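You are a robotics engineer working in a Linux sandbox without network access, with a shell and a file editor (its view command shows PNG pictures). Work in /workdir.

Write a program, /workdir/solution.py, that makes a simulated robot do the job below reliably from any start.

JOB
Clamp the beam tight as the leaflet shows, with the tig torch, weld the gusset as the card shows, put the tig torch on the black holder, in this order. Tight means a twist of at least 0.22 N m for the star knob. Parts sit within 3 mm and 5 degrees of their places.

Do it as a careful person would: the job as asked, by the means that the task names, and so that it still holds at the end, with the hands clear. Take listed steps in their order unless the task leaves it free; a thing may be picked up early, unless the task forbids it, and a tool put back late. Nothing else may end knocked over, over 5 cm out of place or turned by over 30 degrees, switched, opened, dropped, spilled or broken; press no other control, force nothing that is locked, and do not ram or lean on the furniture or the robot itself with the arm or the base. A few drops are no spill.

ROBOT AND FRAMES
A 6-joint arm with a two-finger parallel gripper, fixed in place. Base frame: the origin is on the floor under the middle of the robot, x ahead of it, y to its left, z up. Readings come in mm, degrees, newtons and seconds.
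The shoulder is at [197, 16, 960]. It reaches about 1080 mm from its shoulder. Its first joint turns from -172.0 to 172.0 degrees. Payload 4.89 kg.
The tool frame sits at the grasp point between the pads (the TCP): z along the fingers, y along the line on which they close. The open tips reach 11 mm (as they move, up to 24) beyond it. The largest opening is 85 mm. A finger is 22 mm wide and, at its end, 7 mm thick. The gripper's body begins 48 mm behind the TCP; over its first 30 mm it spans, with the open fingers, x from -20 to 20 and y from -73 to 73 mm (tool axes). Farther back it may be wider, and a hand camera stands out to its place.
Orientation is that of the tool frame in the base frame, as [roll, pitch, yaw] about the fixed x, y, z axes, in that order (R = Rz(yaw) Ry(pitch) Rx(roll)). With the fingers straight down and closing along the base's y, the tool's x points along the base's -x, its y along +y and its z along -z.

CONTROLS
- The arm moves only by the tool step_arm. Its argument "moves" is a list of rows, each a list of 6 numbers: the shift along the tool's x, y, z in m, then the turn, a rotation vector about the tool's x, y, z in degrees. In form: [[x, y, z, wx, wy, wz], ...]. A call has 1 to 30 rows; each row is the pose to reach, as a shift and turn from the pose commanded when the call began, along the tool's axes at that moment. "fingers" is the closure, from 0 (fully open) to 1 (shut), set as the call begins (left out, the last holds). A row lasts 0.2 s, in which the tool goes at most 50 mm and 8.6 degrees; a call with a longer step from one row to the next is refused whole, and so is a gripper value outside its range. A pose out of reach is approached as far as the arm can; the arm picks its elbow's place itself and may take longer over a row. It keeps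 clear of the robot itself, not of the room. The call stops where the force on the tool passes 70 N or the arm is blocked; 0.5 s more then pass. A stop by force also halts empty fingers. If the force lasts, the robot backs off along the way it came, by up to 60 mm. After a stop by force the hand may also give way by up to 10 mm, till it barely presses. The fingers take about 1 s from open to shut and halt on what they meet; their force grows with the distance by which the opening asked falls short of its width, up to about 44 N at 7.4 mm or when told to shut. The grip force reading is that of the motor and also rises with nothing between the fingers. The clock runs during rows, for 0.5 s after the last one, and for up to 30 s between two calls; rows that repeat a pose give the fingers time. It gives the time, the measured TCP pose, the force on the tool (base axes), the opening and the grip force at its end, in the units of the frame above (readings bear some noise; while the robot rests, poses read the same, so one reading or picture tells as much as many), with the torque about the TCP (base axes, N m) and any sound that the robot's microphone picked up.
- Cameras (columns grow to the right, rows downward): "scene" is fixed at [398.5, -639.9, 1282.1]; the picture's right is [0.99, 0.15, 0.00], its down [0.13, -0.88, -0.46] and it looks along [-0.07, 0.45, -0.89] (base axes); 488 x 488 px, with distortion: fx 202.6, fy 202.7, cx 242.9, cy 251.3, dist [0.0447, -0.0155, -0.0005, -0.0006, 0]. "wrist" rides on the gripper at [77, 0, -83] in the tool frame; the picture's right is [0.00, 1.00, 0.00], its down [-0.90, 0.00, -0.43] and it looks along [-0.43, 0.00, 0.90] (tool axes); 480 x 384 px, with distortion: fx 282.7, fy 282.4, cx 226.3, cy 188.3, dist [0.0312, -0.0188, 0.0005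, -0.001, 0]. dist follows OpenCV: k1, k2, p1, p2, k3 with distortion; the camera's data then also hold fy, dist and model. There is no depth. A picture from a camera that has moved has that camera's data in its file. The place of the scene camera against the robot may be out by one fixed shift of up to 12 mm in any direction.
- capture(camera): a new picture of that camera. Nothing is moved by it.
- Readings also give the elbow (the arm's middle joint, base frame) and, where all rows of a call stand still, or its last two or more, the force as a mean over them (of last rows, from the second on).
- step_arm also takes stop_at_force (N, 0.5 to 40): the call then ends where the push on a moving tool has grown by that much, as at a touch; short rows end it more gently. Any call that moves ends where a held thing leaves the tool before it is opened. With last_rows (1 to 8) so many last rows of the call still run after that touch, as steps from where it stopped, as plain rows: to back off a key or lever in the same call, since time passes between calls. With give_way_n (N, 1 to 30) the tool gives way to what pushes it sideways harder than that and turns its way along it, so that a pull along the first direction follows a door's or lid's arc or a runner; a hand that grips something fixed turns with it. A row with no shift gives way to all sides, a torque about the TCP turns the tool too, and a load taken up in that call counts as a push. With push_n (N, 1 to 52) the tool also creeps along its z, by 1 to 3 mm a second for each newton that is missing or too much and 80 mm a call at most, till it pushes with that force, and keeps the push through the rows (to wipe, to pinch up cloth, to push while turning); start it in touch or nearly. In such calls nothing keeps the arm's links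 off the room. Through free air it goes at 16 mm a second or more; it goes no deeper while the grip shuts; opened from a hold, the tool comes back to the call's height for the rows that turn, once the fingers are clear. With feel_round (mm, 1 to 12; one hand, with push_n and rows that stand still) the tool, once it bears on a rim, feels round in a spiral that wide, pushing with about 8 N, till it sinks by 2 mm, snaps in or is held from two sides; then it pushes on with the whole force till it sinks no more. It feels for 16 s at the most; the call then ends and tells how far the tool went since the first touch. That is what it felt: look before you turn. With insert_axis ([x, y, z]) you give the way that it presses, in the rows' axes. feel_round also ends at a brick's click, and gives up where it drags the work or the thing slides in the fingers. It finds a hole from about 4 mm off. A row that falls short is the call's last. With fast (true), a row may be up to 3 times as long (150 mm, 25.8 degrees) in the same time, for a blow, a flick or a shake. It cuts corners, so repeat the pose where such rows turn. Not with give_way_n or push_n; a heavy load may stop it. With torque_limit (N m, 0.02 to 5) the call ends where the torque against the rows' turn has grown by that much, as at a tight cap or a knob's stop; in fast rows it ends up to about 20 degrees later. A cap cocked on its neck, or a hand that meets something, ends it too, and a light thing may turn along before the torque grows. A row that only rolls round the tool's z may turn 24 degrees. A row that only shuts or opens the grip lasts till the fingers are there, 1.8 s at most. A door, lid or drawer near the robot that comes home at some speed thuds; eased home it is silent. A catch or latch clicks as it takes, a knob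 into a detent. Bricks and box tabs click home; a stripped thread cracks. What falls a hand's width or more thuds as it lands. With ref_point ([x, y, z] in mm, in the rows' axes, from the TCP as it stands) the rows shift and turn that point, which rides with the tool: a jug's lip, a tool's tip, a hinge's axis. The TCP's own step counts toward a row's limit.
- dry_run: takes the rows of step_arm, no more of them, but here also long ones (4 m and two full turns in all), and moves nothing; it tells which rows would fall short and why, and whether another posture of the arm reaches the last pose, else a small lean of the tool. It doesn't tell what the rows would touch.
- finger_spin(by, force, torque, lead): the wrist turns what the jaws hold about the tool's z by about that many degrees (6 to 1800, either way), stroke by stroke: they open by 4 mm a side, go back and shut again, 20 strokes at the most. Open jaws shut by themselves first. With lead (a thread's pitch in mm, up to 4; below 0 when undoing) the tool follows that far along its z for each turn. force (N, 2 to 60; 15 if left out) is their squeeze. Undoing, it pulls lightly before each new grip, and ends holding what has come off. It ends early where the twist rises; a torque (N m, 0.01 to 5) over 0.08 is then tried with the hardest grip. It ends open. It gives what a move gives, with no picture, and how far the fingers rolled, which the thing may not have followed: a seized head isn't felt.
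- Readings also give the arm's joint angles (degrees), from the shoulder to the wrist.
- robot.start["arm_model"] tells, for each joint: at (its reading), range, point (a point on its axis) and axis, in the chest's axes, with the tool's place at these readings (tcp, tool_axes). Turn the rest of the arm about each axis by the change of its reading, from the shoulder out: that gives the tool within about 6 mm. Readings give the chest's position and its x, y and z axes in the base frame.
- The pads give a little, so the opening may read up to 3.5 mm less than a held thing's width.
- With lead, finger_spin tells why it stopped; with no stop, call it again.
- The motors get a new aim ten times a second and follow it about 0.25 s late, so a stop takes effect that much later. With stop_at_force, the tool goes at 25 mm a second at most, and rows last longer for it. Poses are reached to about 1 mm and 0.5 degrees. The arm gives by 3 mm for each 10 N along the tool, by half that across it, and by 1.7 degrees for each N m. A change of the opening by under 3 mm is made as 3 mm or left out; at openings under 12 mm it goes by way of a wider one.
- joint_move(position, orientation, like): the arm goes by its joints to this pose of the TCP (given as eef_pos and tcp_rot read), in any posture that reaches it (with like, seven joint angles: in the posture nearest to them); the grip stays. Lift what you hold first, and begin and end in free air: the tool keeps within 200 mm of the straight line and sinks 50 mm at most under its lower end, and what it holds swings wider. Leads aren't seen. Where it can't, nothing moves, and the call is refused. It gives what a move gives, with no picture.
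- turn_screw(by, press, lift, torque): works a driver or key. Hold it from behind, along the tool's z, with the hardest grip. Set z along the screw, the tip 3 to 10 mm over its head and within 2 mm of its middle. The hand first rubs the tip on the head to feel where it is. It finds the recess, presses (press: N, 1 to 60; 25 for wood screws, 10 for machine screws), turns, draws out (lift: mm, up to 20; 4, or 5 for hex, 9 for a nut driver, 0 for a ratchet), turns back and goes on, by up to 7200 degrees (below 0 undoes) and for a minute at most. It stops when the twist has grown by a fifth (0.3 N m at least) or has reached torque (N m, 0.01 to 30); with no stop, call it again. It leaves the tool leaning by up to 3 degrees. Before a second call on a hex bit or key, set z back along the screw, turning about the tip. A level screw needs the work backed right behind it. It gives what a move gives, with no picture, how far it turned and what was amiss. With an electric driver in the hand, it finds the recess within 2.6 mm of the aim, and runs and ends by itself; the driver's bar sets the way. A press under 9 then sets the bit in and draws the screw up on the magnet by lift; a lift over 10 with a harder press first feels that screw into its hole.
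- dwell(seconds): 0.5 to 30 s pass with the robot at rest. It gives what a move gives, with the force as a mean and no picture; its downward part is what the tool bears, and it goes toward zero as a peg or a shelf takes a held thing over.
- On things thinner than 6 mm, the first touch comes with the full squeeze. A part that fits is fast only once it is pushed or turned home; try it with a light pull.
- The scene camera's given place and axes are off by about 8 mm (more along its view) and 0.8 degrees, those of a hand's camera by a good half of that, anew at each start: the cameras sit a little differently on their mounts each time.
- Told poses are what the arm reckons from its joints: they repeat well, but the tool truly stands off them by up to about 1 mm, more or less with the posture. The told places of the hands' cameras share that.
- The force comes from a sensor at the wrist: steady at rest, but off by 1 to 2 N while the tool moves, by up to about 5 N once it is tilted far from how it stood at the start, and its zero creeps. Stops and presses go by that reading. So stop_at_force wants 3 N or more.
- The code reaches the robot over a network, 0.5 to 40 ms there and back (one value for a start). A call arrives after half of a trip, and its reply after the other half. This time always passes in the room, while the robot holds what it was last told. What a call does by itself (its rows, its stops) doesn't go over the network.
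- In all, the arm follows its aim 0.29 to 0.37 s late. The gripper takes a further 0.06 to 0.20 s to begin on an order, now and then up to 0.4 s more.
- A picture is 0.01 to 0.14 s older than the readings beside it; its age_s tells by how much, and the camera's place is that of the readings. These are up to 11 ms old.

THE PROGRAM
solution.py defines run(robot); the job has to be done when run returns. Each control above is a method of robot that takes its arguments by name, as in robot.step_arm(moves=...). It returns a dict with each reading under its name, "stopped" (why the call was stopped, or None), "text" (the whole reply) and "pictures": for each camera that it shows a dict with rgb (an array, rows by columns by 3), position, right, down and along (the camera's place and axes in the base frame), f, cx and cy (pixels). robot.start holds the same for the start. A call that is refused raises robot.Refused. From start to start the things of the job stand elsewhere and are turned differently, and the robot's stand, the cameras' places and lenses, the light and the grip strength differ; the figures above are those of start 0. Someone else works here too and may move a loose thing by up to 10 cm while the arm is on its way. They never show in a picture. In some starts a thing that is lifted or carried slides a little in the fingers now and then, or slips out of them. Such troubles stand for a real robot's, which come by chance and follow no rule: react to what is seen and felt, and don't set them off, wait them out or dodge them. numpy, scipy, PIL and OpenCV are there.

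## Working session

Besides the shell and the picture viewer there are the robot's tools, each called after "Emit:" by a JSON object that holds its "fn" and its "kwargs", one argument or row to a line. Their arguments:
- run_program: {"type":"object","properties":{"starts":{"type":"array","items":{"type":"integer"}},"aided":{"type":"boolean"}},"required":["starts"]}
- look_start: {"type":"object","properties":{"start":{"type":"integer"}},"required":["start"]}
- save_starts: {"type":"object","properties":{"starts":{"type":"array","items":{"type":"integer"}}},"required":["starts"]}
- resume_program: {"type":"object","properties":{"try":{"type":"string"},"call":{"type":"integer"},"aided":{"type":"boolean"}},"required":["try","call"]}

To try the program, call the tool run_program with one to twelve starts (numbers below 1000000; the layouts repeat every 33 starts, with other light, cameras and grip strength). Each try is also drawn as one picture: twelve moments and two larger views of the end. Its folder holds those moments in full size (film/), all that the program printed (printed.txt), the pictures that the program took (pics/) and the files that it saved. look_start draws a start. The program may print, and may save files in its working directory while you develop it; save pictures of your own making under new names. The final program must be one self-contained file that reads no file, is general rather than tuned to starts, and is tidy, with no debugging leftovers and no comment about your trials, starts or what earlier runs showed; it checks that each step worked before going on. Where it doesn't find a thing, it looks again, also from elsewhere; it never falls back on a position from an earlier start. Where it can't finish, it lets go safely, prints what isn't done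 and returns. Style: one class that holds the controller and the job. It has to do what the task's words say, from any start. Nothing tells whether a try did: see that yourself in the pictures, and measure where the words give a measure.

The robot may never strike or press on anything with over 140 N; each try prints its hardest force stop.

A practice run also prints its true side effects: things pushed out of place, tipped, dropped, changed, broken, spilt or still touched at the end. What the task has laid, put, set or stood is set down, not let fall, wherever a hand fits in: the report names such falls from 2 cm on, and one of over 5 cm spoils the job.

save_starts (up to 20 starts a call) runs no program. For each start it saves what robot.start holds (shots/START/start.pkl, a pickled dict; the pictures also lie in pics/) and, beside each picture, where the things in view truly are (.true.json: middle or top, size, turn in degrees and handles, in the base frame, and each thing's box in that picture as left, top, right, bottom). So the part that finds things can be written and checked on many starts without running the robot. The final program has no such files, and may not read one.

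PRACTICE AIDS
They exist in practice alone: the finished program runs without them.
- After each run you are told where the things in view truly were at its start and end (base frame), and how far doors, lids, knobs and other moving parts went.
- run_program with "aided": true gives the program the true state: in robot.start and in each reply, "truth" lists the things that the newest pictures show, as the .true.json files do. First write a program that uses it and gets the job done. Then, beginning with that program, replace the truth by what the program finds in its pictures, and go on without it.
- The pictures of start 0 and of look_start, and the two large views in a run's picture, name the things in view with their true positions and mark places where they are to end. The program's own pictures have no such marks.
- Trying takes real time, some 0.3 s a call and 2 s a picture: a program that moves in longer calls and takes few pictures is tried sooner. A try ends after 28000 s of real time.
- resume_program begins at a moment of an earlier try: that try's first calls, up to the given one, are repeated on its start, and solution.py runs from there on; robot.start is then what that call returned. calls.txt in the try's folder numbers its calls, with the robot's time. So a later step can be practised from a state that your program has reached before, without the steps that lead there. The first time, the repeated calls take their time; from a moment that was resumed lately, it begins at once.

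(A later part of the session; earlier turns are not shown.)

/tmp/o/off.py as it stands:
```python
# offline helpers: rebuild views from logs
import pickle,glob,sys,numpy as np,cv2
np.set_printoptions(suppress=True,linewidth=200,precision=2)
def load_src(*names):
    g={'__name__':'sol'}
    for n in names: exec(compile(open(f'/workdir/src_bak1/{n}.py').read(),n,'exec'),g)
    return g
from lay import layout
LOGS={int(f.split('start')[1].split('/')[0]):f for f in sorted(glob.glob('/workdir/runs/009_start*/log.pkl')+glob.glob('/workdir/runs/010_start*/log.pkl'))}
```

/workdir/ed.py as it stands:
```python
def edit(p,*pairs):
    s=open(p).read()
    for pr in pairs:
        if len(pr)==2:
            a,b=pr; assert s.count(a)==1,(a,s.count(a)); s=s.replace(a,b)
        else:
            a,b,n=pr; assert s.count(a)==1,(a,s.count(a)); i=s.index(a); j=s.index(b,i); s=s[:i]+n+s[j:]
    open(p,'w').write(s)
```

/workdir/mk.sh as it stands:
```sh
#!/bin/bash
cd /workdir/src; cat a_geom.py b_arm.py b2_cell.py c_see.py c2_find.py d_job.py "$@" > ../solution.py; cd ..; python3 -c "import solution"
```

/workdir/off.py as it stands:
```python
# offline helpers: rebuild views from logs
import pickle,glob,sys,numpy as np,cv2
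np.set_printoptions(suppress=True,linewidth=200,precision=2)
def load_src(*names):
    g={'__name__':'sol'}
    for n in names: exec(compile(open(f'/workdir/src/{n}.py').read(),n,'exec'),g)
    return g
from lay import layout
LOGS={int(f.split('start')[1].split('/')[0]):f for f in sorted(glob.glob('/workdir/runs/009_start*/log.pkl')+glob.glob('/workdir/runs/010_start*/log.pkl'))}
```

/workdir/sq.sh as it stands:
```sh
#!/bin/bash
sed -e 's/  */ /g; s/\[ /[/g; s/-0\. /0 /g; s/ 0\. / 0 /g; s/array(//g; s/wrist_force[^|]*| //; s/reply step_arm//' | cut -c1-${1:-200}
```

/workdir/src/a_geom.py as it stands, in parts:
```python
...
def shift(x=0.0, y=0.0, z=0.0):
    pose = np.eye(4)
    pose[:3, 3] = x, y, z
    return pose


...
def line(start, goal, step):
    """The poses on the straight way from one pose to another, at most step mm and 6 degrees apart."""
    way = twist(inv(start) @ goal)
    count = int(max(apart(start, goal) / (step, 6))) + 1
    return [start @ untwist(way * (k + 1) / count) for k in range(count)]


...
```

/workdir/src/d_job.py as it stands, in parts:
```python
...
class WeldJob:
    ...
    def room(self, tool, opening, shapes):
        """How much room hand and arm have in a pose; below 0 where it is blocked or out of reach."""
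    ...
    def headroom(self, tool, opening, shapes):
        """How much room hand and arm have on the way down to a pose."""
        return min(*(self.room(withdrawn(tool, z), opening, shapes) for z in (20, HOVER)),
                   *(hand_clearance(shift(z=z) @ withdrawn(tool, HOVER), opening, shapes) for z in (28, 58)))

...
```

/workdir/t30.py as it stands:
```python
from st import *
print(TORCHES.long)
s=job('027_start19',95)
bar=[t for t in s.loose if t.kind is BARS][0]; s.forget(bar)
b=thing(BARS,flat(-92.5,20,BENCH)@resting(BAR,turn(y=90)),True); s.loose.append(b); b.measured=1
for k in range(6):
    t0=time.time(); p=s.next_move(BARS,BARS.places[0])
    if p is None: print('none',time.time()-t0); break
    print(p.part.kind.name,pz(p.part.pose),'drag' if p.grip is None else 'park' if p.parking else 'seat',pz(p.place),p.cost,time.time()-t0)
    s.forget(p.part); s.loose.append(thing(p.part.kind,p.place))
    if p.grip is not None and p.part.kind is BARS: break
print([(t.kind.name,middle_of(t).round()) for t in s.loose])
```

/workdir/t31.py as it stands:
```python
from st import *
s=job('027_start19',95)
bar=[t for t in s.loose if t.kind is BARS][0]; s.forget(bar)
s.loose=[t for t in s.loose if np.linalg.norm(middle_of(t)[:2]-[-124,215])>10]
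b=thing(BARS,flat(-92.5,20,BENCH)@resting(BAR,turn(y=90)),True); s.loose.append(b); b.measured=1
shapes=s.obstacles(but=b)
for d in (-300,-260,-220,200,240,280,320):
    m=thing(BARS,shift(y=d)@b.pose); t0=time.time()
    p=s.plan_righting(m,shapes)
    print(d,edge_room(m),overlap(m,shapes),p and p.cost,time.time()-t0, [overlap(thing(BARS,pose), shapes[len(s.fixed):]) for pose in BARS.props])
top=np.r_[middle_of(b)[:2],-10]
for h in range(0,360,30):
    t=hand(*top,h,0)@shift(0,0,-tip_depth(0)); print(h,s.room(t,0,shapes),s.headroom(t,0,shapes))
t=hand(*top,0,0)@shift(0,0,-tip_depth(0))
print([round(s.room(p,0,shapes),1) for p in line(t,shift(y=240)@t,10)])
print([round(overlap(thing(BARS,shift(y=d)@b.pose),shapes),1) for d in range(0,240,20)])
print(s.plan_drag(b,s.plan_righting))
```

```bash
cd /workdir && export OMP_NUM_THREADS=1 && grep -n "def plan_drag" -A 30 src/d_job.py; head -5 lg.py
```

```text
434:    def plan_drag(self, part, onward_from):
435-        """A plan that slides a part under the shut fingertips to where there is a good plan onward, or None."""
436-        if part.kind in (PINS, TORCHES) or np.abs(part.pose[2, :3]).max() < 0.985:
437-            return None
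438-        shapes, best = self.obstacles(but=part), None
439-        top = np.r_[middle_of(part)[:2], np.vstack(part.body.corners)[:, 2].max()]
440-        yaw = yaw_of(part.pose @ turn(z=90)) - 90
441-        tools = [hand(*top, yaw + heading, lean) @ shift(11 * np.sign(lean), 0, -tip_depth(0))
442-                 for lean in (0, 10, -10, 20, -20, 30, -30, 40, -40) for heading in range(0, 360, 30)]
443-        rooms = [min(self.room(t, 0, shapes), self.headroom(t, 0, shapes)) for t in tools]
444-        tools = sorted(((tilt(t) / 30) ** 2 + 0.6 * max(8 - room, 0), k, t) for k, (t, room) in enumerate(zip(tools, rooms)) if room > 3)
445-        ways = [turn(z=a)[:3, 1] for a in (yaw, yaw + 180, *range(0, 360 * (not part.kind.long), 30))]
446-        brink = min(12, edge_room(part) - 0.5)
447-        for distance in range(20, 341 if part.kind.long else 201, 20):
448-            moves = [(way, thing(part.kind, shift(*way * distance) @ part.pose)) for way in ways]
449-            moves = [(way, moved) for way, moved in moves if edge_room(moved) > brink and overlap(moved, shapes) < -2]
450-            ways, effort = [way for way, _ in moves], 2.5 + distance / 100
451-            if not tools or best and best.cost < effort + tools[0][0] + 0.5:
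452-                break
453-            for way, moved in moves:
454-                onward = onward_from(moved, shapes)
455-                for tightness, _, tool in tools[:12] if onward else ():
456-                    cost, end = effort + tightness + onward.cost, shift(*way * distance) @ tool
457-                    if (not best or cost < best.cost) and self.headroom(end, 0, shapes) > 3 and all(
458-                            self.room(p, 0, shapes) > 3 for p in line(tool, end, 10)):
459-                        best = Record(part=part, grip=None, start=tool, end=end, place=moved.pose, cost=cost)
460-        return best
461-
462-    def next_move(self, of_kind, place):
463-        """A plan that seats a part of this kind or, where that is tight or can't be done, one that eases it."""
464-        parts = sorted((t for t in self.loose if t.kind is of_kind),
from off import *
globals().update({k:v for k,v in load_src('a_geom','b_arm','b2_cell','c_see','c2_find','d_job').items() if k!='__name__'})
def view_of(e):
    p=e['pic']; v=Record(image=straightened(p),f=p['f'],centre=np.array([p['cx'],p['cy']]),pose=e['pose'],tool=e['tool'],opening=e['opening'],tag=e['tag'],call=e['call'],hold=e['hold'],truth=e['truth'],frame=e['frame'])
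    v.edges=v.image; v.free=free_mask(v,4); return v
```

```bash
cd /workdir && export OMP_NUM_THREADS=1 && cat > e10.py <<'E'
from ed import edit
edit('src/d_job.py',
('''                for tightness, _, tool in tools[:12] if onward else ():''','''        return best

    def next_move''','''                for tightness, _, tool in tools if onward else ():
                    cost, end = effort + tightness + onward.cost, shift(*way * distance) @ tool
                    if best and cost >= best.cost:
                        break
                    if self.headroom(end, 0, shapes) > 3 and all(self.room(p, 0, shapes) > 3 for p in line(tool, end, 10)):
                        best = Record(part=part, grip=None, start=tool, end=end, place=moved.pose, cost=cost)
'''))
E
python3 e10.py; python3 t30.py | cut -c1-200;  python3 t31.py | tail -1 | cut -c1-100
```

```text
False
flat bar [-105.   20.  -14.    0.   90.] drag [-105.  280.  -14.    0.   90.] 7.134433773853056 2.4139533042907715
flat bar [-105.  280.  -14.    0.   90.] park [-161.5   20.     2.     0.    90. ] 0.5344337738530558 0.32801151275634766
[('tig torch', array([-156., -296.,   47.])), ('strap', array([ -59., -262.,  -12.])), ('strap', array([  47., -250.,  -12.])), ('star knob', array([ -16., -369.,   -6.])), ('star knob', array([139., 
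       [   0.,    0.,    0.,    1.]]), cost=np.float64(6.295969180448392))
```

```bash
cd /workdir && ./mk.sh dev.py
```

```text
(no output)
```

Emit:
{"fn": "run_program", "kwargs": {
  "starts": [120,121,122,124,125,127,128,129,131,100,103,130],
  "aided": true
}}

```text
start 120: the program ran to its end; ended at 1029 s after 413 calls; force stops 0; side effects: none; picture: runs/028_start120/film.png
truly, at the start (base frame, mm): locating pin middle [193.0, 749.0, 762.0], turned -32.0 degrees; locating pin middle [707.0, 661.0, 762.0], turned -179.0 degrees; locating pin middle [317.0, 593.0, 762.0], turned 72.0 degrees; locating pin middle [389.0, 729.0, 762.0], turned 53.0 degrees; locating pin middle [661.0, 743.0, 762.0], turned -85.0 degrees; locating pin middle [340.0, 640.0, 762.0], turned 73.0 degrees; short square tube middle [488.0, 433.0, 752.0], turned -40.0 degrees; flat bar middle [534.0, 491.0, 756.0], turned -45.0 degrees; channel rib middle [492.0, 906.0, 752.0], turned -139.0 degrees; channel rib middle [209.0, 816.0, 752.0], turned -27.0 degrees; gusset middle [295.0, 753.0, 753.0], turned -10.0 degrees; clamp strap middle [816.0, 406.0, 746.0], turned -69.0 degrees; clamp strap middle [872.0, 298.0, 746.0], turned -47.0 degrees; star knob middle [697.0, 363.0, 752.0], turned -9.0 degrees; star knob middle [818.0, 599.0, 752.0], turned 5.0 degrees; tig torch middle [737.0, 246.0, 805.0], turned -45.0 degrees
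truly, at the end (base frame, mm): locating pin middle [510.0, 623.0, 767.0], turned -122.0 degrees; locating pin middle [765.0, 510.0, 767.0], turned 99.0 degrees; locating pin middle [694.0, 439.0, 767.0], turned -40.0 degrees; locating pin middle [497.0, 666.0, 767.0], turned 46.0 degrees; locating pin middle [582.0, 694.0, 767.0], turned -62.0 degrees; locating pin middle [737.0, 427.0, 767.0], turned -10.0 degrees; short square tube middle [617.0, 546.0, 770.0], turned -45.0 degrees; flat bar middle [664.0, 593.0, 770.0], turned -45.0 degrees; channel rib middle [541.0, 675.0, 770.0], turned -45.0 degrees; channel rib middle [747.0, 471.0, 770.0], turned -45.0 degrees; gusset middle [643.0, 572.0, 792.0], turned -45.0 degrees; clamp strap middle [718.0, 498.0, 789.0], turned -45.0 degrees; clamp strap middle [569.0, 646.0, 789.0], turned 135.0 degrees; star knob middle [718.0, 499.0, 807.0], turned 16.0 degrees; star knob middle [569.0, 647.0, 807.0], turned -165.0 degrees; tig torch middle [736.0, 246.0, 805.0], turned -45.0 degrees
The beam is clamped, the gusset is welded and the tig torch is on its holder.

start 121: the program ran to its end; ended at 1162 s after 433 calls; force stops 0; side effects: none; picture: runs/028_start121/film.png
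truly, at the start (base frame, mm): locating pin middle [904.0, 200.0, 762.0], turned -160.0 degrees; locating pin middle [928.0, 115.0, 762.0], turned -72.0 degrees; locating pin middle [942.0, 355.0, 762.0], turned -8.0 degrees; locating pin middle [641.0, 329.0, 762.0], turned -172.0 degrees; locating pin middle [714.0, 322.0, 762.0], turned 170.0 degrees; locating pin middle [731.0, 370.0, 762.0], turned 160.0 degrees; short square tube middle [618.0, -70.0, 752.0], turned -92.0 degrees; flat bar middle [675.0, -80.0, 756.0], turned -90.0 degrees; channel rib middle [950.0, 31.0, 752.0], turned -40.0 degrees; channel rib middle [739.0, 233.0, 752.0], turned -176.0 degrees; gusset middle [657.0, 178.0, 753.0], turned 23.0 degrees; clamp strap middle [900.0, -416.0, 746.0], turned -25.0 degrees; clamp strap middle [699.0, -366.0, 746.0], turned -3.0 degrees; star knob middle [756.0, -360.0, 752.0], turned 27.0 degrees; star knob middle [829.0, -448.0, 752.0], turned -71.0 degrees; tig torch middle [645.0, -397.0, 805.0], turned -90.0 degrees
truly, at the end (base frame, mm): locating pin middle [852.0, 31.0, 767.0], turned -175.0 degrees; locating pin middle [853.0, -230.0, 767.0], turned -64.0 degrees; locating pin middle [751.0, 31.0, 767.0], turned -16.0 degrees; locating pin middle [752.0, -229.0, 767.0], turned 82.0 degrees; locating pin middle [772.0, -269.0, 767.0], turned 88.0 degrees; locating pin middle [773.0, 70.0, 767.0], turned 55.0 degrees; short square tube middle [773.0, -100.0, 770.0], turned -90.0 degrees; flat bar middle [840.0, -100.0, 770.0], turned -90.0 degrees; channel rib middle [812.0, -244.0, 770.0], turned 90.0 degrees; channel rib middle [810.0, 46.0, 770.0], turned 90.0 degrees; gusset middle [811.0, -100.0, 792.0], turned 90.0 degrees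; clamp strap middle [811.0, -204.0, 789.0], turned 90.0 degrees; clamp strap middle [811.0, 6.0, 789.0], turned 90.0 degrees; star knob middle [810.0, -205.0, 807.0], turned 25.0 degrees; star knob middle [810.0, 5.0, 808.0], turned 28.0 degrees; tig torch middle [645.0, -398.0, 805.0], turned -90.0 degrees
The beam is clamped, the gusset is welded and the tig torch is on its holder.

start 122: the program ran to its end; ended at 1013 s after 398 calls; force stops 0; side effects: none; picture: runs/028_start122/film.png
truly, at the start (base frame, mm): locating pin middle [766.0, 617.0, 762.0], turned -37.0 degrees; locating pin middle [433.0, 565.0, 762.0], turned 6.0 degrees; locating pin middle [304.0, 527.0, 762.0], turned -101.0 degrees; locating pin middle [421.0, 511.0, 762.0], turned 147.0 degrees; locating pin middle [215.0, 624.0, 762.0], turned 16.0 degrees; locating pin middle [459.0, 842.0, 762.0], turned 177.0 degrees; short square tube middle [477.0, 373.0, 752.0], turned -40.0 degrees; flat bar middle [569.0, 385.0, 756.0], turned -45.0 degrees; channel rib middle [334.0, 776.0, 752.0], turned -168.0 degrees; channel rib middle [298.0, 703.0, 752.0], turned -73.0 degrees; gusset middle [360.0, 599.0, 753.0], turned -54.0 degrees; clamp strap middle [777.0, 257.0, 746.0], turned 115.0 degrees; clamp strap middle [961.0, 313.0, 746.0], turned 94.0 degrees; star knob middle [641.0, 207.0, 752.0], turned 156.0 degrees; star knob middle [892.0, 167.0, 752.0], turned -40.0 degrees; tig torch middle [772.0, 140.0, 805.0], turned -45.0 degrees
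truly, at the end (base frame, mm): locating pin middle [800.0, 404.0, 767.0], turned -119.0 degrees; locating pin middle [616.0, 588.0, 767.0], turned -92.0 degrees; locating pin middle [729.0, 333.0, 767.0], turned -146.0 degrees; locating pin middle [771.0, 320.0, 767.0], turned 87.0 degrees; locating pin middle [545.0, 517.0, 767.0], turned -81.0 degrees; locating pin middle [533.0, 560.0, 767.0], turned 177.0 degrees; short square tube middle [652.0, 439.0, 770.0], turned -45.0 degrees; flat bar middle [700.0, 486.0, 770.0], turned -45.0 degrees; channel rib middle [576.0, 569.0, 770.0], turned -45.0 degrees; channel rib middle [781.0, 364.0, 770.0], turned 135.0 degrees; gusset middle [678.0, 466.0, 792.0], turned -45.0 degrees; clamp strap middle [604.0, 541.0, 789.0], turned 135.0 degrees; clamp strap middle [753.0, 392.0, 789.0], turned 135.0 degrees; star knob middle [753.0, 392.0, 807.0], turned -172.0 degrees; star knob middle [605.0, 541.0, 807.0], turned 65.0 degrees; tig torch middle [771.0, 140.0, 805.0], turned -45.0 degrees
The beam is clamped, the gusset is welded and the tig torch is on its holder.

start 124: the program ran to its end; ended at 205 s after 134 calls; force stops 0; side effects: none; picture: runs/028_start124/film.png
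truly, at the start (base frame, mm): locating pin middle [393.0, 505.0, 762.0], turned 139.0 degrees; locating pin middle [420.0, 769.0, 762.0], turned -92.0 degrees; locating pin middle [520.0, 491.0, 762.0], turned 45.0 degrees; locating pin middle [510.0, 830.0, 762.0], turned 45.0 degrees; locating pin middle [874.0, 494.0, 762.0], turned 36.0 degrees; locating pin middle [477.0, 511.0, 762.0], turned -67.0 degrees; short square tube middle [563.0, 309.0, 752.0], turned -42.0 degrees; flat bar middle [605.0, 350.0, 756.0], turned -45.0 degrees; channel rib middle [440.0, 554.0, 752.0], turned 82.0 degrees; channel rib middle [695.0, 619.0, 752.0], turned -63.0 degrees; gusset middle [333.0, 655.0, 753.0], turned -31.0 degrees; clamp strap middle [869.0, 185.0, 746.0], turned 115.0 degrees; clamp strap middle [984.0, 233.0, 746.0], turned -18.0 degrees; star knob middle [944.0, 122.0, 752.0], turned -30.0 degrees; star knob middle [700.0, 135.0, 752.0], turned -58.0 degrees; tig torch middle [808.0, 104.0, 805.0], turned -45.0 degrees
truly, at the end (base frame, mm): locating pin middle [376.0, 503.0, 762.0], turned 139.0 degrees; locating pin middle [420.0, 769.0, 762.0], turned -92.0 degrees; locating pin middle [652.0, 553.0, 767.0], turned 30.0 degrees; locating pin middle [510.0, 830.0, 762.0], turned 45.0 degrees; short square tube middle [563.0, 309.0, 752.0], turned -42.0 degrees; flat bar middle [605.0, 350.0, 756.0], turned -45.0 degrees; channel rib middle [440.0, 554.0, 752.0], turned 82.0 degrees; channel rib middle [695.0, 619.0, 752.0], turned -63.0 degrees; gusset middle [333.0, 655.0, 753.0], turned -31.0 degrees; star knob middle [944.0, 122.0, 752.0], turned -30.0 degrees; tig torch middle [808.0, 104.0, 805.0], turned -45.0 degrees
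The pin slipped out of the fingers.
Stopped because there is no free way for the pin. Not done: clamping the beam, welding the gusset, putting the tig torch on its holder.

start 125: the program ran to its end; ended at 1029 s after 414 calls; force stops 0; side effects: none; picture: runs/028_start125/film.png
truly, at the start (base frame, mm): locating pin middle [674.0, 228.0, 762.0], turned -162.0 degrees; locating pin middle [562.0, 6.0, 762.0], turned 74.0 degrees; locating pin middle [902.0, -138.0, 762.0], turned 150.0 degrees; locating pin middle [557.0, -44.0, 762.0], turned 95.0 degrees; locating pin middle [609.0, 199.0, 762.0], turned -13.0 degrees; locating pin middle [546.0, 130.0, 762.0], turned 158.0 degrees; short square tube middle [552.0, -284.0, 752.0], turned 77.0 degrees; flat bar middle [625.0, -230.0, 756.0], turned -90.0 degrees; channel rib middle [905.0, -77.0, 752.0], turned 154.0 degrees; channel rib middle [761.0, 232.0, 752.0], turned -159.0 degrees; gusset middle [642.0, 32.0, 753.0], turned 97.0 degrees; clamp strap middle [901.0, -358.0, 746.0], turned -98.0 degrees; clamp strap middle [819.0, -642.0, 746.0], turned -137.0 degrees; star knob middle [729.0, -542.0, 752.0], turned 152.0 degrees; star knob middle [839.0, -488.0, 752.0], turned 118.0 degrees; tig torch middle [595.0, -547.0, 805.0], turned -90.0 degrees
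truly, at the end (base frame, mm): locating pin middle [701.0, -120.0, 767.0], turned 93.0 degrees; locating pin middle [802.0, -120.0, 767.0], turned -15.0 degrees; locating pin middle [802.0, -380.0, 767.0], turned 90.0 degrees; locating pin middle [722.0, -419.0, 767.0], turned 19.0 degrees; locating pin middle [722.0, -81.0, 767.0], turned -125.0 degrees; locating pin middle [701.0, -380.0, 767.0], turned 45.0 degrees; short square tube middle [722.0, -250.0, 770.0], turned 90.0 degrees; flat bar middle [789.0, -251.0, 770.0], turned -90.0 degrees; channel rib middle [759.0, -395.0, 770.0], turned 90.0 degrees; channel rib middle [759.0, -105.0, 770.0], turned 90.0 degrees; gusset middle [760.0, -249.0, 792.0], turned 90.0 degrees; clamp strap middle [760.0, -355.0, 789.0], turned -90.0 degrees; clamp strap middle [761.0, -144.0, 789.0], turned -90.0 degrees; star knob middle [760.0, -355.0, 807.0], turned 153.0 degrees; star knob middle [760.0, -145.0, 808.0], turned 158.0 degrees; tig torch middle [594.0, -548.0, 805.0], turned -90.0 degrees
The beam is clamped, the gusset is welded and the tig torch is on its holder.

start 127: the program ran to its end; ended at 1099 s after 459 calls; force stops 0; side effects: none; picture: runs/028_start127/film.png
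truly, at the start (base frame, mm): locating pin middle [610.0, -409.0, 762.0], turned 163.0 degrees; locating pin middle [815.0, -372.0, 762.0], turned 166.0 degrees; locating pin middle [469.0, -269.0, 762.0], turned -136.0 degrees; locating pin middle [623.0, -361.0, 762.0], turned 162.0 degrees; locating pin middle [387.0, -479.0, 762.0], turned 19.0 degrees; locating pin middle [780.0, -437.0, 762.0], turned 154.0 degrees; short square tube middle [311.0, -397.0, 752.0], turned 47.0 degrees; flat bar middle [350.0, -463.0, 756.0], turned -135.0 degrees; channel rib middle [675.0, -516.0, 752.0], turned -139.0 degrees; channel rib middle [520.0, -196.0, 752.0], turned 149.0 degrees; gusset middle [710.0, -160.0, 753.0], turned -177.0 degrees; clamp strap middle [293.0, -821.0, 746.0], turned 89.0 degrees; clamp strap middle [545.0, -662.0, 746.0], turned 108.0 degrees; star knob middle [187.0, -712.0, 752.0], turned -18.0 degrees; star knob middle [126.0, -770.0, 752.0], turned -158.0 degrees; tig torch middle [104.0, -666.0, 805.0], turned -135.0 degrees
truly, at the end (base frame, mm): locating pin middle [553.0, -511.0, 767.0], turned 65.0 degrees; locating pin middle [482.0, -439.0, 767.0], turned 41.0 degrees; locating pin middle [286.0, -666.0, 767.0], turned -174.0 degrees; locating pin middle [298.0, -623.0, 767.0], turned 132.0 degrees; locating pin middle [369.0, -695.0, 767.0], turned -108.0 degrees; locating pin middle [525.0, -427.0, 767.0], turned 169.0 degrees; short square tube middle [405.0, -547.0, 770.0], turned 45.0 degrees; flat bar middle [452.0, -595.0, 770.0], turned -135.0 degrees; channel rib middle [330.0, -676.0, 770.0], turned -135.0 degrees; channel rib middle [535.0, -471.0, 770.0], turned 45.0 degrees; gusset middle [432.0, -574.0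, 792.0], turned -135.0 degrees; clamp strap middle [358.0, -648.0, 789.0], turned -135.0 degrees; clamp strap middle [506.0, -499.0, 789.0], turned -135.0 degrees; star knob middle [357.0, -647.0, 808.0], turned 49.0 degrees; star knob middle [506.0, -499.0, 808.0], turned -70.0 degrees; tig torch middle [105.0, -667.0, 805.0], turned -135.0 degrees
The beam is clamped, the gusset is welded and the tig torch is on its holder.

start 128: the program ran to its end; ended at 955 s after 385 calls; force stops 0; side effects: none; picture: runs/028_start128/film.png
truly, at the start (base frame, mm): locating pin middle [169.0, 571.0, 762.0], turned 155.0 degrees; locating pin middle [386.0, 733.0, 762.0], turned 104.0 degrees; locating pin middle [28.0, 594.0, 762.0], turned -87.0 degrees; locating pin middle [223.0, 627.0, 762.0], turned -72.0 degrees; locating pin middle [78.0, 707.0, 762.0], turned 59.0 degrees; locating pin middle [540.0, 591.0, 762.0], turned -146.0 degrees; short square tube middle [324.0, 309.0, 752.0], turned 137.0 degrees; flat bar middle [322.0, 421.0, 756.0], turned -45.0 degrees; channel rib middle [42.0, 798.0, 752.0], turned -41.0 degrees; channel rib middle [133.0, 744.0, 752.0], turned -150.0 degrees; gusset middle [123.0, 635.0, 753.0], turned -124.0 degrees; clamp strap middle [620.0, 304.0, 746.0], turned -43.0 degrees; clamp strap middle [743.0, 298.0, 746.0], turned 60.0 degrees; star knob middle [644.0, 176.0, 752.0], turned -139.0 degrees; star knob middle [677.0, 386.0, 752.0], turned -179.0 degrees; tig torch middle [525.0, 175.0, 805.0], turned -45.0 degrees
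truly, at the end (base frame, mm): locating pin middle [298.0, 553.0, 767.0], turned 80.0 degrees; locating pin middle [369.0, 624.0, 767.0], turned 14.0 degrees; locating pin middle [524.0, 356.0, 767.0], turned -169.0 degrees; locating pin middle [285.0, 595.0, 767.0], turned -72.0 degrees; locating pin middle [482.0, 369.0, 767.0], turned -47.0 degrees; locating pin middle [553.0, 440.0, 767.0], turned -116.0 degrees; short square tube middle [405.0, 476.0, 770.0], turned 135.0 degrees; flat bar middle [453.0, 523.0, 770.0], turned -45.0 degrees; channel rib middle [535.0, 401.0, 770.0], turned 135.0 degrees; channel rib middle [329.0, 605.0, 770.0], turned 135.0 degrees; gusset middle [432.0, 503.0, 792.0], turned 135.0 degrees; clamp strap middle [358.0, 577.0, 789.0], turned 135.0 degrees; clamp strap middle [506.0, 428.0, 789.0], turned -45.0 degrees; star knob middle [506.0, 428.0, 808.0], turned -41.0 degrees; star knob middle [357.0, 576.0, 808.0], turned -161.0 degrees; tig torch middle [525.0, 176.0, 805.0], turned -45.0 degrees
The beam is clamped, the gusset is welded and the tig torch is on its holder.

start 129: the program ran to its end; ended at 1351 s after 556 calls; force stops 0; side effects: none; picture: runs/028_start129/film.png
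truly, at the start (base frame, mm): locating pin middle [873.0, -39.0, 762.0], turned 42.0 degrees; locating pin middle [929.0, 100.0, 762.0], turned 73.0 degrees; locating pin middle [689.0, 18.0, 762.0], turned -38.0 degrees; locating pin middle [703.0, 108.0, 762.0], turned 98.0 degrees; locating pin middle [640.0, -46.0, 762.0], turned 114.0 degrees; locating pin middle [904.0, 188.0, 748.0], turned -46.0 degrees; short square tube middle [604.0, -240.0, 752.0], turned -82.0 degrees; flat bar middle [675.0, -230.0, 756.0], turned -90.0 degrees; channel rib middle [834.0, 213.0, 752.0], turned 88.0 degrees; channel rib middle [928.0, 43.0, 752.0], turned -160.0 degrees; gusset middle [630.0, 76.0, 753.0], turned -82.0 degrees; clamp strap middle [752.0, -524.0, 746.0], turned -110.0 degrees; clamp strap middle [880.0, -616.0, 746.0], turned -65.0 degrees; star knob middle [592.0, -476.0, 752.0], turned 150.0 degrees; star knob middle [891.0, -515.0, 752.0], turned -92.0 degrees; tig torch middle [645.0, -547.0, 805.0], turned -90.0 degrees
truly, at the end (base frame, mm): locating pin middle [852.0, -379.0, 767.0], turned -18.0 degrees; locating pin middle [852.0, -119.0, 767.0], turned 11.0 degrees; locating pin middle [773.0, -81.0, 767.0], turned -39.0 degrees; locating pin middle [751.0, -379.0, 767.0], turned -7.0 degrees; locating pin middle [772.0, -418.0, 767.0], turned 55.0 degrees; locating pin middle [751.0, -120.0, 767.0], turned 161.0 degrees; short square tube middle [772.0, -249.0, 770.0], turned -90.0 degrees; flat bar middle [839.0, -251.0, 770.0], turned -90.0 degrees; channel rib middle [811.0, -394.0, 770.0], turned 90.0 degrees; channel rib middle [811.0, -104.0, 770.0], turned 90.0 degrees; gusset middle [809.0, -249.0, 792.0], turned -91.0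 degrees; clamp strap middle [810.0, -354.0, 789.0], turned -90.0 degrees; clamp strap middle [809.0, -144.0, 789.0], turned -90.0 degrees; star knob middle [810.0, -355.0, 807.0], turned -171.0 degrees; star knob middle [810.0, -145.0, 807.0], turned -91.0 degrees; tig torch middle [645.0, -547.0, 805.0], turned -90.0 degrees
The pin slipped out of the fingers.
The pin slipped out of the fingers.
The beam is clamped, the gusset is welded and the tig torch is on its holder.

start 131: the program crashed; ended at 479 s after 302 calls; force stops 0; side effects: jig strap is still touched; picture: runs/028_start131/film.png
truly, at the start (base frame, mm): locating pin middle [734.0, 487.0, 762.0], turned 69.0 degrees; locating pin middle [503.0, 302.0, 762.0], turned 177.0 degrees; locating pin middle [837.0, 342.0, 762.0], turned -55.0 degrees; locating pin middle [869.0, 395.0, 762.0], turned 159.0 degrees; locating pin middle [486.0, 261.0, 762.0], turned 78.0 degrees; locating pin middle [850.0, 57.0, 762.0], turned 7.0 degrees; short square tube middle [497.0, -17.0, 752.0], turned 92.0 degrees; flat bar middle [575.0, 20.0, 756.0], turned -90.0 degrees; channel rib middle [843.0, -9.0, 752.0], turned -58.0 degrees; channel rib middle [839.0, 169.0, 752.0], turned -126.0 degrees; gusset middle [554.0, 475.0, 753.0], turned 128.0 degrees; clamp strap middle [849.0, -338.0, 746.0], turned -82.0 degrees; clamp strap middle [602.0, -384.0, 746.0], turned 178.0 degrees; star knob middle [665.0, -309.0, 752.0], turned 103.0 degrees; star knob middle [638.0, -236.0, 752.0], turned 79.0 degrees; tig torch middle [545.0, -297.0, 805.0], turned -90.0 degrees
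truly, at the end (base frame, mm): locating pin middle [651.0, 130.0, 767.0], turned -29.0 degrees; locating pin middle [672.0, 169.0, 767.0], turned 169.0 degrees; locating pin middle [651.0, -130.0, 767.0], turned 159.0 degrees; locating pin middle [673.0, -169.0, 767.0], turned -4.0 degrees; locating pin middle [752.0, -130.0, 767.0], turned -8.0 degrees; short square tube middle [673.0, 0.0, 770.0], turned 90.0 degrees; flat bar middle [739.0, 0.0, 770.0], turned -90.0 degrees; channel rib middle [710.0, -145.0, 770.0], turned -90.0 degrees; channel rib middle [711.0, 145.0, 770.0], turned 90.0 degrees; gusset middle [710.0, 1.0, 792.0], turned 90.0 degrees; clamp strap middle [708.0, -108.0, 815.0], turned -90.0 degrees; clamp strap middle [602.0, -384.0, 746.0], turned 178.0 degrees; star knob middle [665.0, -309.0, 752.0], turned 103.0 degrees; star knob middle [638.0, -236.0, 752.0], turned 79.0 degrees; tig torch middle [545.0, -297.0, 805.0], turned -90.0 degrees; black holder top [545.0, -295.0, 760.0], turned 90.0 degrees
Stopped because there is no room to lay the strap down. Not done: clamping the beam, welding the gusset, putting the tig torch on its holder.
Traceback (most recent call last):
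  File "solution.py", line 1886, in run
    try: a.run()
         ~~~~~^^
  File "solution.py", line 1785, in run
    self.let_go()
    ~~~~~~~~~~~^^
  File "solution.py", line 1769, in let_go
    self.put_aside()
    ~~~~~~~~~~~~~~^^
  File "solution.py", line 1618, in put_aside
    raise RuntimeError(f"there is no room to lay the {part.kind.name} down")
RuntimeError: there is no room to lay the strap down

start 100: the program ran to its end; ended at 1231 s after 464 calls; force stops 0; side effects: none; picture: runs/028_start100/film.png
truly, at the start (base frame, mm): locating pin middle [768.0, 37.0, 762.0], turned 27.0 degrees; locating pin middle [737.0, 322.0, 762.0], turned 17.0 degrees; locating pin middle [588.0, -171.0, 754.0], turned -104.0 degrees; locating pin middle [880.0, -62.0, 762.0], turned -180.0 degrees; locating pin middle [697.0, 95.0, 762.0], turned 21.0 degrees; locating pin middle [614.0, 220.0, 762.0], turned 175.0 degrees; short square tube middle [553.0, -211.0, 752.0], turned -91.0 degrees; flat bar middle [512.0, -45.0, 752.0], turned 89.0 degrees; channel rib middle [637.0, 23.0, 752.0], turned 168.0 degrees; channel rib middle [895.0, 101.0, 752.0], turned 127.0 degrees; gusset middle [603.0, 125.0, 753.0], turned 109.0 degrees; clamp strap middle [823.0, -451.0, 746.0], turned 81.0 degrees; clamp strap middle [690.0, -473.0, 746.0], turned -13.0 degrees; star knob middle [783.0, -539.0, 752.0], turned -118.0 degrees; star knob middle [525.0, -427.0, 752.0], turned -24.0 degrees; tig torch middle [595.0, -497.0, 805.0], turned -90.0 degrees
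truly, at the end (base frame, mm): locating pin middle [722.0, -369.0, 767.0], turned -41.0 degrees; locating pin middle [723.0, -31.0, 767.0], turned -96.0 degrees; locating pin middle [701.0, -70.0, 767.0], turned -133.0 degrees; locating pin middle [802.0, -330.0, 767.0], turned 120.0 degrees; locating pin middle [802.0, -70.0, 767.0], turned -69.0 degrees; locating pin middle [701.0, -330.0, 767.0], turned 70.0 degrees; short square tube middle [723.0, -200.0, 770.0], turned -90.0 degrees; flat bar middle [789.0, -200.0, 770.0], turned 90.0 degrees; channel rib middle [760.0, -55.0, 770.0], turned -90.0 degrees; channel rib middle [761.0, -345.0, 770.0], turned 90.0 degrees; gusset middle [760.0, -200.0, 792.0], turned 90.0 degrees; clamp strap middle [760.0, -305.0, 789.0], turned 90.0 degrees; clamp strap middle [760.0, -96.0, 789.0], turned -90.0 degrees; star knob middle [760.0, -305.0, 807.0], turned -153.0 degrees; star knob middle [760.0, -95.0, 807.0], turned -39.0 degrees; tig torch middle [595.0, -498.0, 805.0], turned -90.0 degrees
The pin slipped out of the fingers.
The rib slipped out of the fingers.
The beam is clamped, the gusset is welded and the tig torch is on its holder.

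start 103: the program ran to its end; ended at 1257 s after 535 calls; force stops 0; side effects: none; picture: runs/028_start103/film.png
truly, at the start (base frame, mm): locating pin middle [647.0, 32.0, 762.0], turned 162.0 degrees; locating pin middle [970.0, 160.0, 762.0], turned -153.0 degrees; locating pin middle [916.0, -57.0, 748.0], turned 86.0 degrees; locating pin middle [764.0, 111.0, 762.0], turned 4.0 degrees; locating pin middle [973.0, -20.0, 762.0], turned 41.0 degrees; locating pin middle [724.0, 54.0, 762.0], turned -156.0 degrees; short square tube middle [613.0, -266.0, 752.0], turned -96.0 degrees; flat bar middle [675.0, -230.0, 756.0], turned -90.0 degrees; channel rib middle [942.0, -283.0, 752.0], turned 179.0 degrees; channel rib middle [797.0, 214.0, 752.0], turned 54.0 degrees; gusset middle [640.0, -27.0, 753.0], turned 3.0 degrees; clamp strap middle [846.0, -654.0, 746.0], turned -144.0 degrees; clamp strap middle [700.0, -463.0, 746.0], turned 179.0 degrees; star knob middle [935.0, -564.0, 752.0], turned -14.0 degrees; star knob middle [790.0, -518.0, 752.0], turned -71.0 degrees; tig torch middle [645.0, -547.0, 805.0], turned -90.0 degrees
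truly, at the end (base frame, mm): locating pin middle [773.0, -419.0, 767.0], turned 87.0 degrees; locating pin middle [772.0, -81.0, 767.0], turned -152.0 degrees; locating pin middle [751.0, -120.0, 767.0], turned 138.0 degrees; locating pin middle [751.0, -380.0, 767.0], turned -79.0 degrees; locating pin middle [852.0, -380.0, 767.0], turned -88.0 degrees; locating pin middle [852.0, -120.0, 767.0], turned 106.0 degrees; short square tube middle [772.0, -250.0, 770.0], turned -90.0 degrees; flat bar middle [840.0, -250.0, 770.0], turned -90.0 degrees; channel rib middle [809.0, -395.0, 770.0], turned -90.0 degrees; channel rib middle [812.0, -105.0, 770.0], turned -90.0 degrees; gusset middle [810.0, -251.0, 792.0], turned 90.0 degrees; clamp strap middle [810.0, -356.0, 789.0], turned -90.0 degrees; clamp strap middle [811.0, -146.0, 789.0], turned 90.0 degrees; star knob middle [810.0, -145.0, 808.0], turned 36.0 degrees; star knob middle [810.0, -355.0, 808.0], turned -22.0 degrees; tig torch middle [645.0, -549.0, 805.0], turned -90.0 degrees
The pin slipped out of the fingers.
The pin slipped out of the fingers.
The beam is clamped, the gusset is welded and the tig torch is on its holder.

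start 130: the program ran to its end; ended at 1320 s after 541 calls; force stops 0; side effects: none; picture: runs/028_start130/film.png
truly, at the start (base frame, mm): locating pin middle [713.0, -361.0, 762.0], turned -124.0 degrees; locating pin middle [783.0, -518.0, 762.0], turned -160.0 degrees; locating pin middle [600.0, -330.0, 762.0], turned 55.0 degrees; locating pin middle [644.0, -419.0, 762.0], turned -84.0 degrees; locating pin middle [366.0, -524.0, 748.0], turned 42.0 degrees; locating pin middle [442.0, -375.0, 762.0], turned -13.0 degrees; short square tube middle [280.0, -568.0, 752.0], turned -130.0 degrees; flat bar middle [228.0, -762.0, 752.0], turned 39.0 degrees; channel rib middle [528.0, -330.0, 752.0], turned 107.0 degrees; channel rib middle [710.0, -427.0, 752.0], turned -136.0 degrees; gusset middle [492.0, -477.0, 753.0], turned -116.0 degrees; clamp strap middle [280.0, -1003.0, 746.0], turned -51.0 degrees; clamp strap middle [125.0, -998.0, 746.0], turned -164.0 degrees; star knob middle [140.0, -725.0, 752.0], turned 143.0 degrees; star knob middle [183.0, -921.0, 752.0], turned 19.0 degrees; tig torch middle [69.0, -843.0, 805.0], turned -135.0 degrees
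truly, at the end (base frame, mm): locating pin middle [489.0, -604.0, 767.0], turned 131.0 degrees; locating pin middle [518.0, -688.0, 767.0], turned 109.0 degrees; locating pin middle [262.0, -800.0, 767.0], turned -19.0 degrees; locating pin middle [250.0, -843.0, 767.0], turned -159.0 degrees; locating pin middle [446.0, -616.0, 767.0], turned -36.0 degrees; locating pin middle [333.0, -872.0, 767.0], turned 19.0 degrees; short square tube middle [369.0, -723.0, 770.0], turned -135.0 degrees; flat bar middle [417.0, -770.0, 770.0], turned 45.0 degrees; channel rib middle [293.0, -853.0, 770.0], turned 45.0 degrees; channel rib middle [498.0, -648.0, 770.0], turned -135.0 degrees; gusset middle [395.0, -750.0, 792.0], turned -135.0 degrees; clamp strap middle [469.0, -675.0, 789.0], turned 45.0 degrees; clamp strap middle [321.0, -824.0, 789.0], turned -136.0 degrees; star knob middle [322.0, -824.0, 807.0], turned 91.0 degrees; star knob middle [470.0, -675.0, 807.0], turned 32.0 degrees; tig torch middle [69.0, -843.0, 805.0], turned -135.0 degrees
The beam is clamped, the gusset is welded and the tig torch is on its holder.
```

```bash
cd /workdir; tail -n +2 runs/028_start124/dev.txt | grep -v '\]  \. ' | ./sq.sh 220 | tail -42
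```

```text
[66 t=82] survey missing [] [] 101
[66 t=82] ===== pin [50.5 -130. ]
[66 t=82] plan pin [165.5 -69.1 -18. 7.6 0 ] c0.5 lean 10/10 skew 0 open 30/24 0s
[69 t=101] hover pin d[0.8 0.4 0 0. 0 0 ] sup 0.71 col 0.64 seen 59
[73 t=105] grasped sup 0.80 n 20 w 16.1 true [-1. -0.1 -0.9] tilt 1/0
[74 t=106] take True 16.1 hold dev [0.3 0 -0.1 0 0 0 ]
[76 t=111] held [0. 0 0 0. 0 -0.] w 16.1 true [-0.7 0.8 -0.1] tilt 1/0 
[78 t=115] felt at [1. 0.2 5. ] F [0.6 0 1.3] T [-1. -13. 3.]
[78 t=115] lower True [-0.2 1.1 1. 0.1 0 -0.1]
[81 t=118] sits pin d[1. -1.3 0 0. 0 0. ] sup 0.77 col 0.60 seen 38
[81 t=118] ===== pin [50.5 130. ]
[81 t=118] plan pin [-86.4 179.1 -18. 0 0. ] c0.3 lean 10/10 skew 0 open 30/24 1s
[84 t=126] hover pin d[-0.2 0.3 0 0. 0 0. ] sup 0.69 col 0.80 seen 59
[88 t=130] grasped sup 0.79 n 19 w 16.1 true [-1.6 -0.7 -0.8] tilt 1/0
[89 t=132] take True 16.1 hold dev [0.4 0 0 0 0 0 ]
[91 t=134] held [0. 0 0 0 0 0.] w 16.1 true [-1. -0.2 -0.1] tilt 1/0 
[93 t=139] felt at [-0.4 0.1 4.9] F [-0.2 -0.4 0.8] T [3. -6. 2.]
[93 t=139] lower True [-0.5 0.2 0.9 0.3 0.1 0.1]
[96 t=143] sits pin d[0.5 0.2 0 0. 0 0 ] sup 0.78 col 0.54 seen 40
[96 t=143] ===== pin [-29.2 -169. ]
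[96 t=143] plan pin [-103.7 223.9 -18. 0 0. ] c0.2 lean 0/0 skew 0 open 30/24 0s
[99 t=148] hover pin d[0.5 -0.2 0 0. 0 0. ] sup 0.53 col 0.55 seen 55
[103 t=152] grasped sup 0.76 n 20 w 16.1 true [-0.2 -0.1 -1.1] tilt 0/0
[104 t=154] take True 16.1 hold dev [-0.2 0 -0.6 0 0. 0 ]
[106 t=159] held [0. 0 0. 0 0. 0.] w 16.1 true [-0.3 0.2 -1. ] tilt 1/0 
[108 t=160]  eef_pos: [805.5, 283.4, 805.1] | tcp_rot: [-179.9, 0.3, -120.0] | width: 0.0 | stopped in row 1: the held thing left the tool; the commanded pose is now the measured one
[108 t=160] felt at [-0.9 -0.2 22.1] F [0.4 0.1 0.9] T [-1. 4. 2.]
[108 t=160] lower False [0.1 -0.7 18.1 0.3 -0.1 0 ]
[118 t=178] locate pin [-29.9 -169.2 -16.9 -75. 0.3] -> WIDE upset [[-29.3, -173.1, 8.1, 3.1, 90. ])] d[0.3 -1.2 -0.9 0 0. 0 ] sup 0.18 col 0.23 seen 128
[118 t=178] plan pin [-166.8 278.9 -18. 7.6 0 ] c1.0 lean 0/0 skew 0 open 30/24 1s
[121 t=187] hover pin d[0.4 -0.1 0 0. 0 0 ] sup 0.70 col 0.83 seen 55
[125 t=191] grasped sup 0.88 n 16 w 16.1 true [-1.3 0.2 -0.1] tilt 0/0
[126 t=193] take True 16.1 hold dev [-0.7 0 -0.7 0 0. 0 ]
[128 t=195] held [0. 0 0. 0 0. -0.] w 16.1 true [-0.9 0.2 0.1] tilt 0/0 
[130 t=199] felt at [0.6 -0.4 4. ] F [0.1 0.4 0.8] T [-6. 3. 3.]
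[130 t=199] lower True [0.6 -0.6 0 -0.1 -0.2 0 ]
```

```bash
cd /workdir && grep -v '\]  \. ' runs/028_start131/dev.txt | sed -n '/===== strap/,$p' | ./sq.sh 200 | head -30; ./rep.sh 028_start131 | head -12
```

```text
[251 t=419] ===== strap [8.5 -105. ]
[251 t=419] plan strap [147. -337.5 -18. 98. 0 ] c0.1 lean 0/0 skew 0 open 36/30 0s
[254 t=424] hover strap d[-0.2 -0.1 0 0. 0 0. ] sup 0.82 col 0.81 seen 113
[258 t=429] grasped sup 0.84 n 35 w 22.0 true [-0.3 -0.2 -0.6] tilt 0/0
[259 t=431] take True 22.0 hold dev [0.3 0 -0.1 0 0 0. ]
[261 t=434] held [0.4 0 0.3 0 -14.1 0 ] w 22.0 true [4.5 0 2. ] tilt 26/14 CHANGED
[263 t=437] felt at [2.1 0 31.8] F [2.1 -0.6 -0.5] T [1. -21. 0.]
[263 t=437] lower False [0. -2.3 27.8 -0.4 -0.1 0 ]
[266 t=441] felt at [2.7 -0.4 30.4] F [2.1 -0.2 0 ] T [-1. -1. 1.]
[267 t=442] felt at [0.9 0.1 29.7] F [1.8 -0.6 -0.7] T [7. -8. -1.]
[268 t=444] felt at [0.1 -0.1 29.5] F [1.7 0.1 -1. ] T [-1. -5. 0.]
[268 t=444] lower False [-0.4 -4.1 25.5 -0.8 -0.1 0 ]
[271 t=447] felt at [4.3 -1. 30.1] F [0.9 0.4 0 ] T [-4. -4. 0.]
[271 t=447] lower False [-1.1 -4.8 26.1 -1. 0.1 0 ]
[274 t=450] felt at [4.9 0.1 30.8] F [0.1 0.6 -2.5] T [-10. -8. 2.]
[274 t=450] lower False [0.2 -5.5 26.8 -1.3 -0.2 0 ]
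[277 t=453] felt at [4.9 0.9 30. ] F [0.5 -0.3 0.2] T [2. -11. -1.]
[277 t=453] lower False [1.1 -5.4 26. -1.1 -0.5 0 ]
[280 t=456] felt at [2.6 0.1 29.3] F [1.5 -0.5 -0.5] T [-1. -10. 1.]
[280 t=456] lower False [0.1 -2.9 25.3 -0.7 0 0 ]
[283 t=460] felt at [2.7 -1.3 29.8] F [1.6 -0.8 0.2] T [7. -2. -2.]
[283 t=460] lower False [-1.4 -3.1 25.8 -0.7 0.3 0 ]
[286 t=463] felt at [4.2 -1. 30.1] F [0.9 -0.3 -1.8] T [3. 2. 0.]
[286 t=463] lower False [-1.2 -4.7 26.1 -1. 0.4 0 ]
[289 t=466] felt at [5.2 -0.2 31.1] F [1. -0.1 -0.7] T [2. -2. -2.]
[289 t=466] lower False [-0.2 -5.8 27.1 -1.4 0.1 0 ]
[292 t=469] felt at [5.8 0.3 31.1] F [0.3 -0.2 0 ] T [0 -9. 1.]
[292 t=469] lower False [0.3 -6.5 27.1 -1.4 -0.1 0.1]
[295 t=472] felt at [5.6 0.9 30.8] F [0.7 -0.5 0.6] T [3. -7. 0.]
[295 t=472] lower False [1. -6.1 26.8 -1.2 -0.3 0.1]
## 028_start131
[66 t=87] survey missing [] [] 107
[261 t=434] held [0.4 0 0.3 0 -14.1 0 ] w 22.0 true [4.5 0 2. ] tilt 26/14 CHANGED
[263 t=437] lower False [0. -2.3 27.8 -0.4 -0.1 0 ]
[268 t=444] lower False [-0.4 -4.1 25.5 -0.8 -0.1 0 ]
[271 t=447] lower False [-1.1 -4.8 26.1 -1. 0.1 0 ]
[274 t=450] lower False [0.2 -5.5 26.8 -1.3 -0.2 0 ]
[277 t=453] lower False [1.1 -5.4 26. -1.1 -0.5 0 ]
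[280 t=456] lower False [0.1 -2.9 25.3 -0.7 0 0 ]
[283 t=460] lower False [-1.4 -3.1 25.8 -0.7 0.3 0 ]
[286 t=463] lower False [-1.2 -4.7 26.1 -1. 0.4 0 ]
[289 t=466] lower False [-0.2 -5.8 27.1 -1.4 0.1 0 ]
```

```bash
cd /workdir && grep -v '\]  \. ' runs/028_start124/dev.txt | ./sq.sh 220 | tail -5; grep -v '\]  \. ' runs/028_start131/dev.txt | grep -A8 '^\[29[5-9]\|^\[30' | ./sq.sh 200 | tail -32 | head -14; python3 - <<'E'
import pickle
for r in ('028_start131','028_start124'):
    L=pickle.load(open(f'runs/{r}/log.pkl','rb')); print([(e['call'],e['tag']) for e in L[-12:]])
E
```

```text
[125 t=191] grasped sup 0.88 n 16 w 16.1 true [-1.3 0.2 -0.1] tilt 0/0
[126 t=193] take True 16.1 hold dev [-0.7 0 -0.7 0 0. 0 ]
[128 t=195] held [0. 0 0. 0 0. -0.] w 16.1 true [-0.9 0.2 0.1] tilt 0/0 
[130 t=199] felt at [0.6 -0.4 4. ] F [0.1 0.4 0.8] T [-6. 3. 3.]
[130 t=199] lower True [0.6 -0.6 0 -0.1 -0.2 0 ]
[295 t=472] felt at [5.6 0.9 30.8] F [0.7 -0.5 0.6] T [3. -7. 0.]
[295 t=472] lower False [1. -6.1 26.8 -1.2 -0.3 0.1]
[298 t=476] felt at [4. 0.7 30.7] F [2.5 0.7 0 ] T [-6. -6. 2.]
[298 t=476] lower False [0.8 -4.3 26.7 -0.5 -0.3 0 ]
[301 t=478] felt at [1. -0.2 31.2] F [2.6 -0.8 0.2] T [5. -24. -6.]
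[301 t=478] lower False [-0.2 -1.1 27.2 -0.1 0 0 ]
[302 t=479] Traceback (most recent call last):
 File "solution.py", line 1886, in run
 try: a.run()
 ~~~~~^^
 File "solution.py", line 1785, in run
 self.let_go()
 ~~~~~~~~~~~^^
 File "solution.py", line 1769, in let_go
[(220, 'sits rib'), (224, 'hover rib'), (228, 'grasped rib'), (231, 'held rib'), (236, 'sits rib'), (239, 'hover gusset'), (243, 'grasped gusset'), (246, 'held gusset'), (251, 'sits gusset'), (254, 'hover strap'), (258, 'grasped strap'), (261, 'held strap')]
[(91, 'held pin'), (96, 'sits pin'), (99, 'hover pin'), (103, 'grasped pin'), (106, 'held pin'), (112, 'loc pin'), (114, 'loc pin'), (116, 'loc pin'), (118, 'loc pin'), (121, 'hover pin'), (125, 'grasped pin'), (128, 'held pin')]
```

```bash
cd /workdir && cat lv.py lg.py | head -60
```

```text
import pickle,sys,cv2,numpy as np
# lv.py run cols scale pattern [first last]
L=pickle.load(open(sys.argv[1]+'/log.pkl','rb')); cols=int(sys.argv[2]); sc=float(sys.argv[3])
import re
E=[e for e in L if re.search(sys.argv[4],e['tag'])]
if len(sys.argv)>5: E=[e for e in E if int(sys.argv[5])<=e['call']<=int(sys.argv[6])]
ims=[]
for e in E:
    im=cv2.resize(np.array(e['pic']['rgb'],np.uint8)[::-1,::-1,::-1].copy(),None,fx=sc,fy=sc,interpolation=cv2.INTER_CUBIC if sc>1 else cv2.INTER_AREA)
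    cv2.putText(im,f"{e['call']} {e['tag']}",(3,14),0,.5,(0,255,255),1); ims.append(im)
while len(ims)%cols: ims.append(ims[0]*0)
cv2.imwrite('v/a.png',np.vstack([np.hstack(ims[i:i+cols]) for i in range(0,len(ims),cols)]))
from off import *
globals().update({k:v for k,v in load_src('a_geom','b_arm','b2_cell','c_see','c2_find','d_job').items() if k!='__name__'})
def view_of(e):
    p=e['pic']; v=Record(image=straightened(p),f=p['f'],centre=np.array([p['cx'],p['cy']]),pose=e['pose'],tool=e['tool'],opening=e['opening'],tag=e['tag'],call=e['call'],hold=e['hold'],truth=e['truth'],frame=e['frame'])
    v.edges=v.image; v.free=free_mask(v,4); return v
def logviews(run,pat=''):
    import re
    return [view_of(e) for e in pickle.load(open(f'/workdir/runs/{run}/log.pkl','rb')) if re.search(pat,e['tag'])]
def rect(v,o,ex,ey,w,h,res,tick=10):
    X,Y=np.meshgrid(np.arange(0,w,res),np.arange(0,h,res)); P=np.array(o)+X[...,None]*np.array(ex)+Y[...,None]*np.array(ey)
    im=cv2.remap(v.image,project(v,P).astype(np.float32),None,cv2.INTER_CUBIC); im=(np.clip(im*0.8,0,1)**0.7*255).astype(np.uint8)[...,::-1].copy()
    for a in np.arange(0,w,tick):
        cv2.putText(im,f'{(np.array(o)+a*np.array(ex))@np.abs(ex):.0f}',(int(a/res),10),0,.33,(0,0,255),1)
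        for b in np.arange(0,h,tick): cv2.circle(im,(int(a/res),int(b/res)),1,(0,255,0),-1)
    for b in np.arange(tick,h,tick): cv2.putText(im,f'{(np.array(o)+b*np.array(ey))@np.abs(ey):.0f}',(0,int(b/res)),0,.33,(0,0,255),1)
    return im
def draw(v,shape,pose,im,scale,off,col=(0,255,0)):
    rel=inv(v.pose)@pose; s=shape.samples; eye=inv(rel)[:3,3]
    a,b=(((eye-s[:,:3])*s[:,k:k+3]).sum(1)>0 for k in(6,9))
    s=s[(a!=b)|(a&b&(s[:,12]==0))]; s=s[~hidden(s[:,:3],eye,shape.solids)]
    for u in (pixels(v,apply(rel,s[:,:3]))-off+0.5)*scale-0.5:
        if np.abs(u).max()<5000: cv2.circle(im,tuple(int(k) for k in (u*16).round()),14,col,-1,cv2.LINE_AA,4)
def crop(v,p,half,size=300):
    c=project(v,p); h=int(half*v.f/apply(inv(v.pose),p)[2]); off=np.round(c).astype(int)-h
    im=cv2.getRectSubPix(v.image,(2*h+1,2*h+1),tuple(map(float,off+h))); sc=size/(2*h+1)
    return np.clip(cv2.resize(im,(size,size),interpolation=cv2.INTER_CUBIC)*190,0,255).astype(np.uint8)[...,::-1].copy(),sc,off
def grid(ims,cols,out='/workdir/v/a.png'):
    h=max(i.shape[0] for i in ims); w=max(i.shape[1] for i in ims)
    M=np.zeros((h*((len(ims)+cols-1)//cols),w*cols,3),np.uint8)
    for k,i in enumerate(ims): M[k//cols*h:k//cols*h+i.shape[0],k%cols*w:k%cols*w+i.shape[1]]=i
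    cv2.imwrite(out,M)
```

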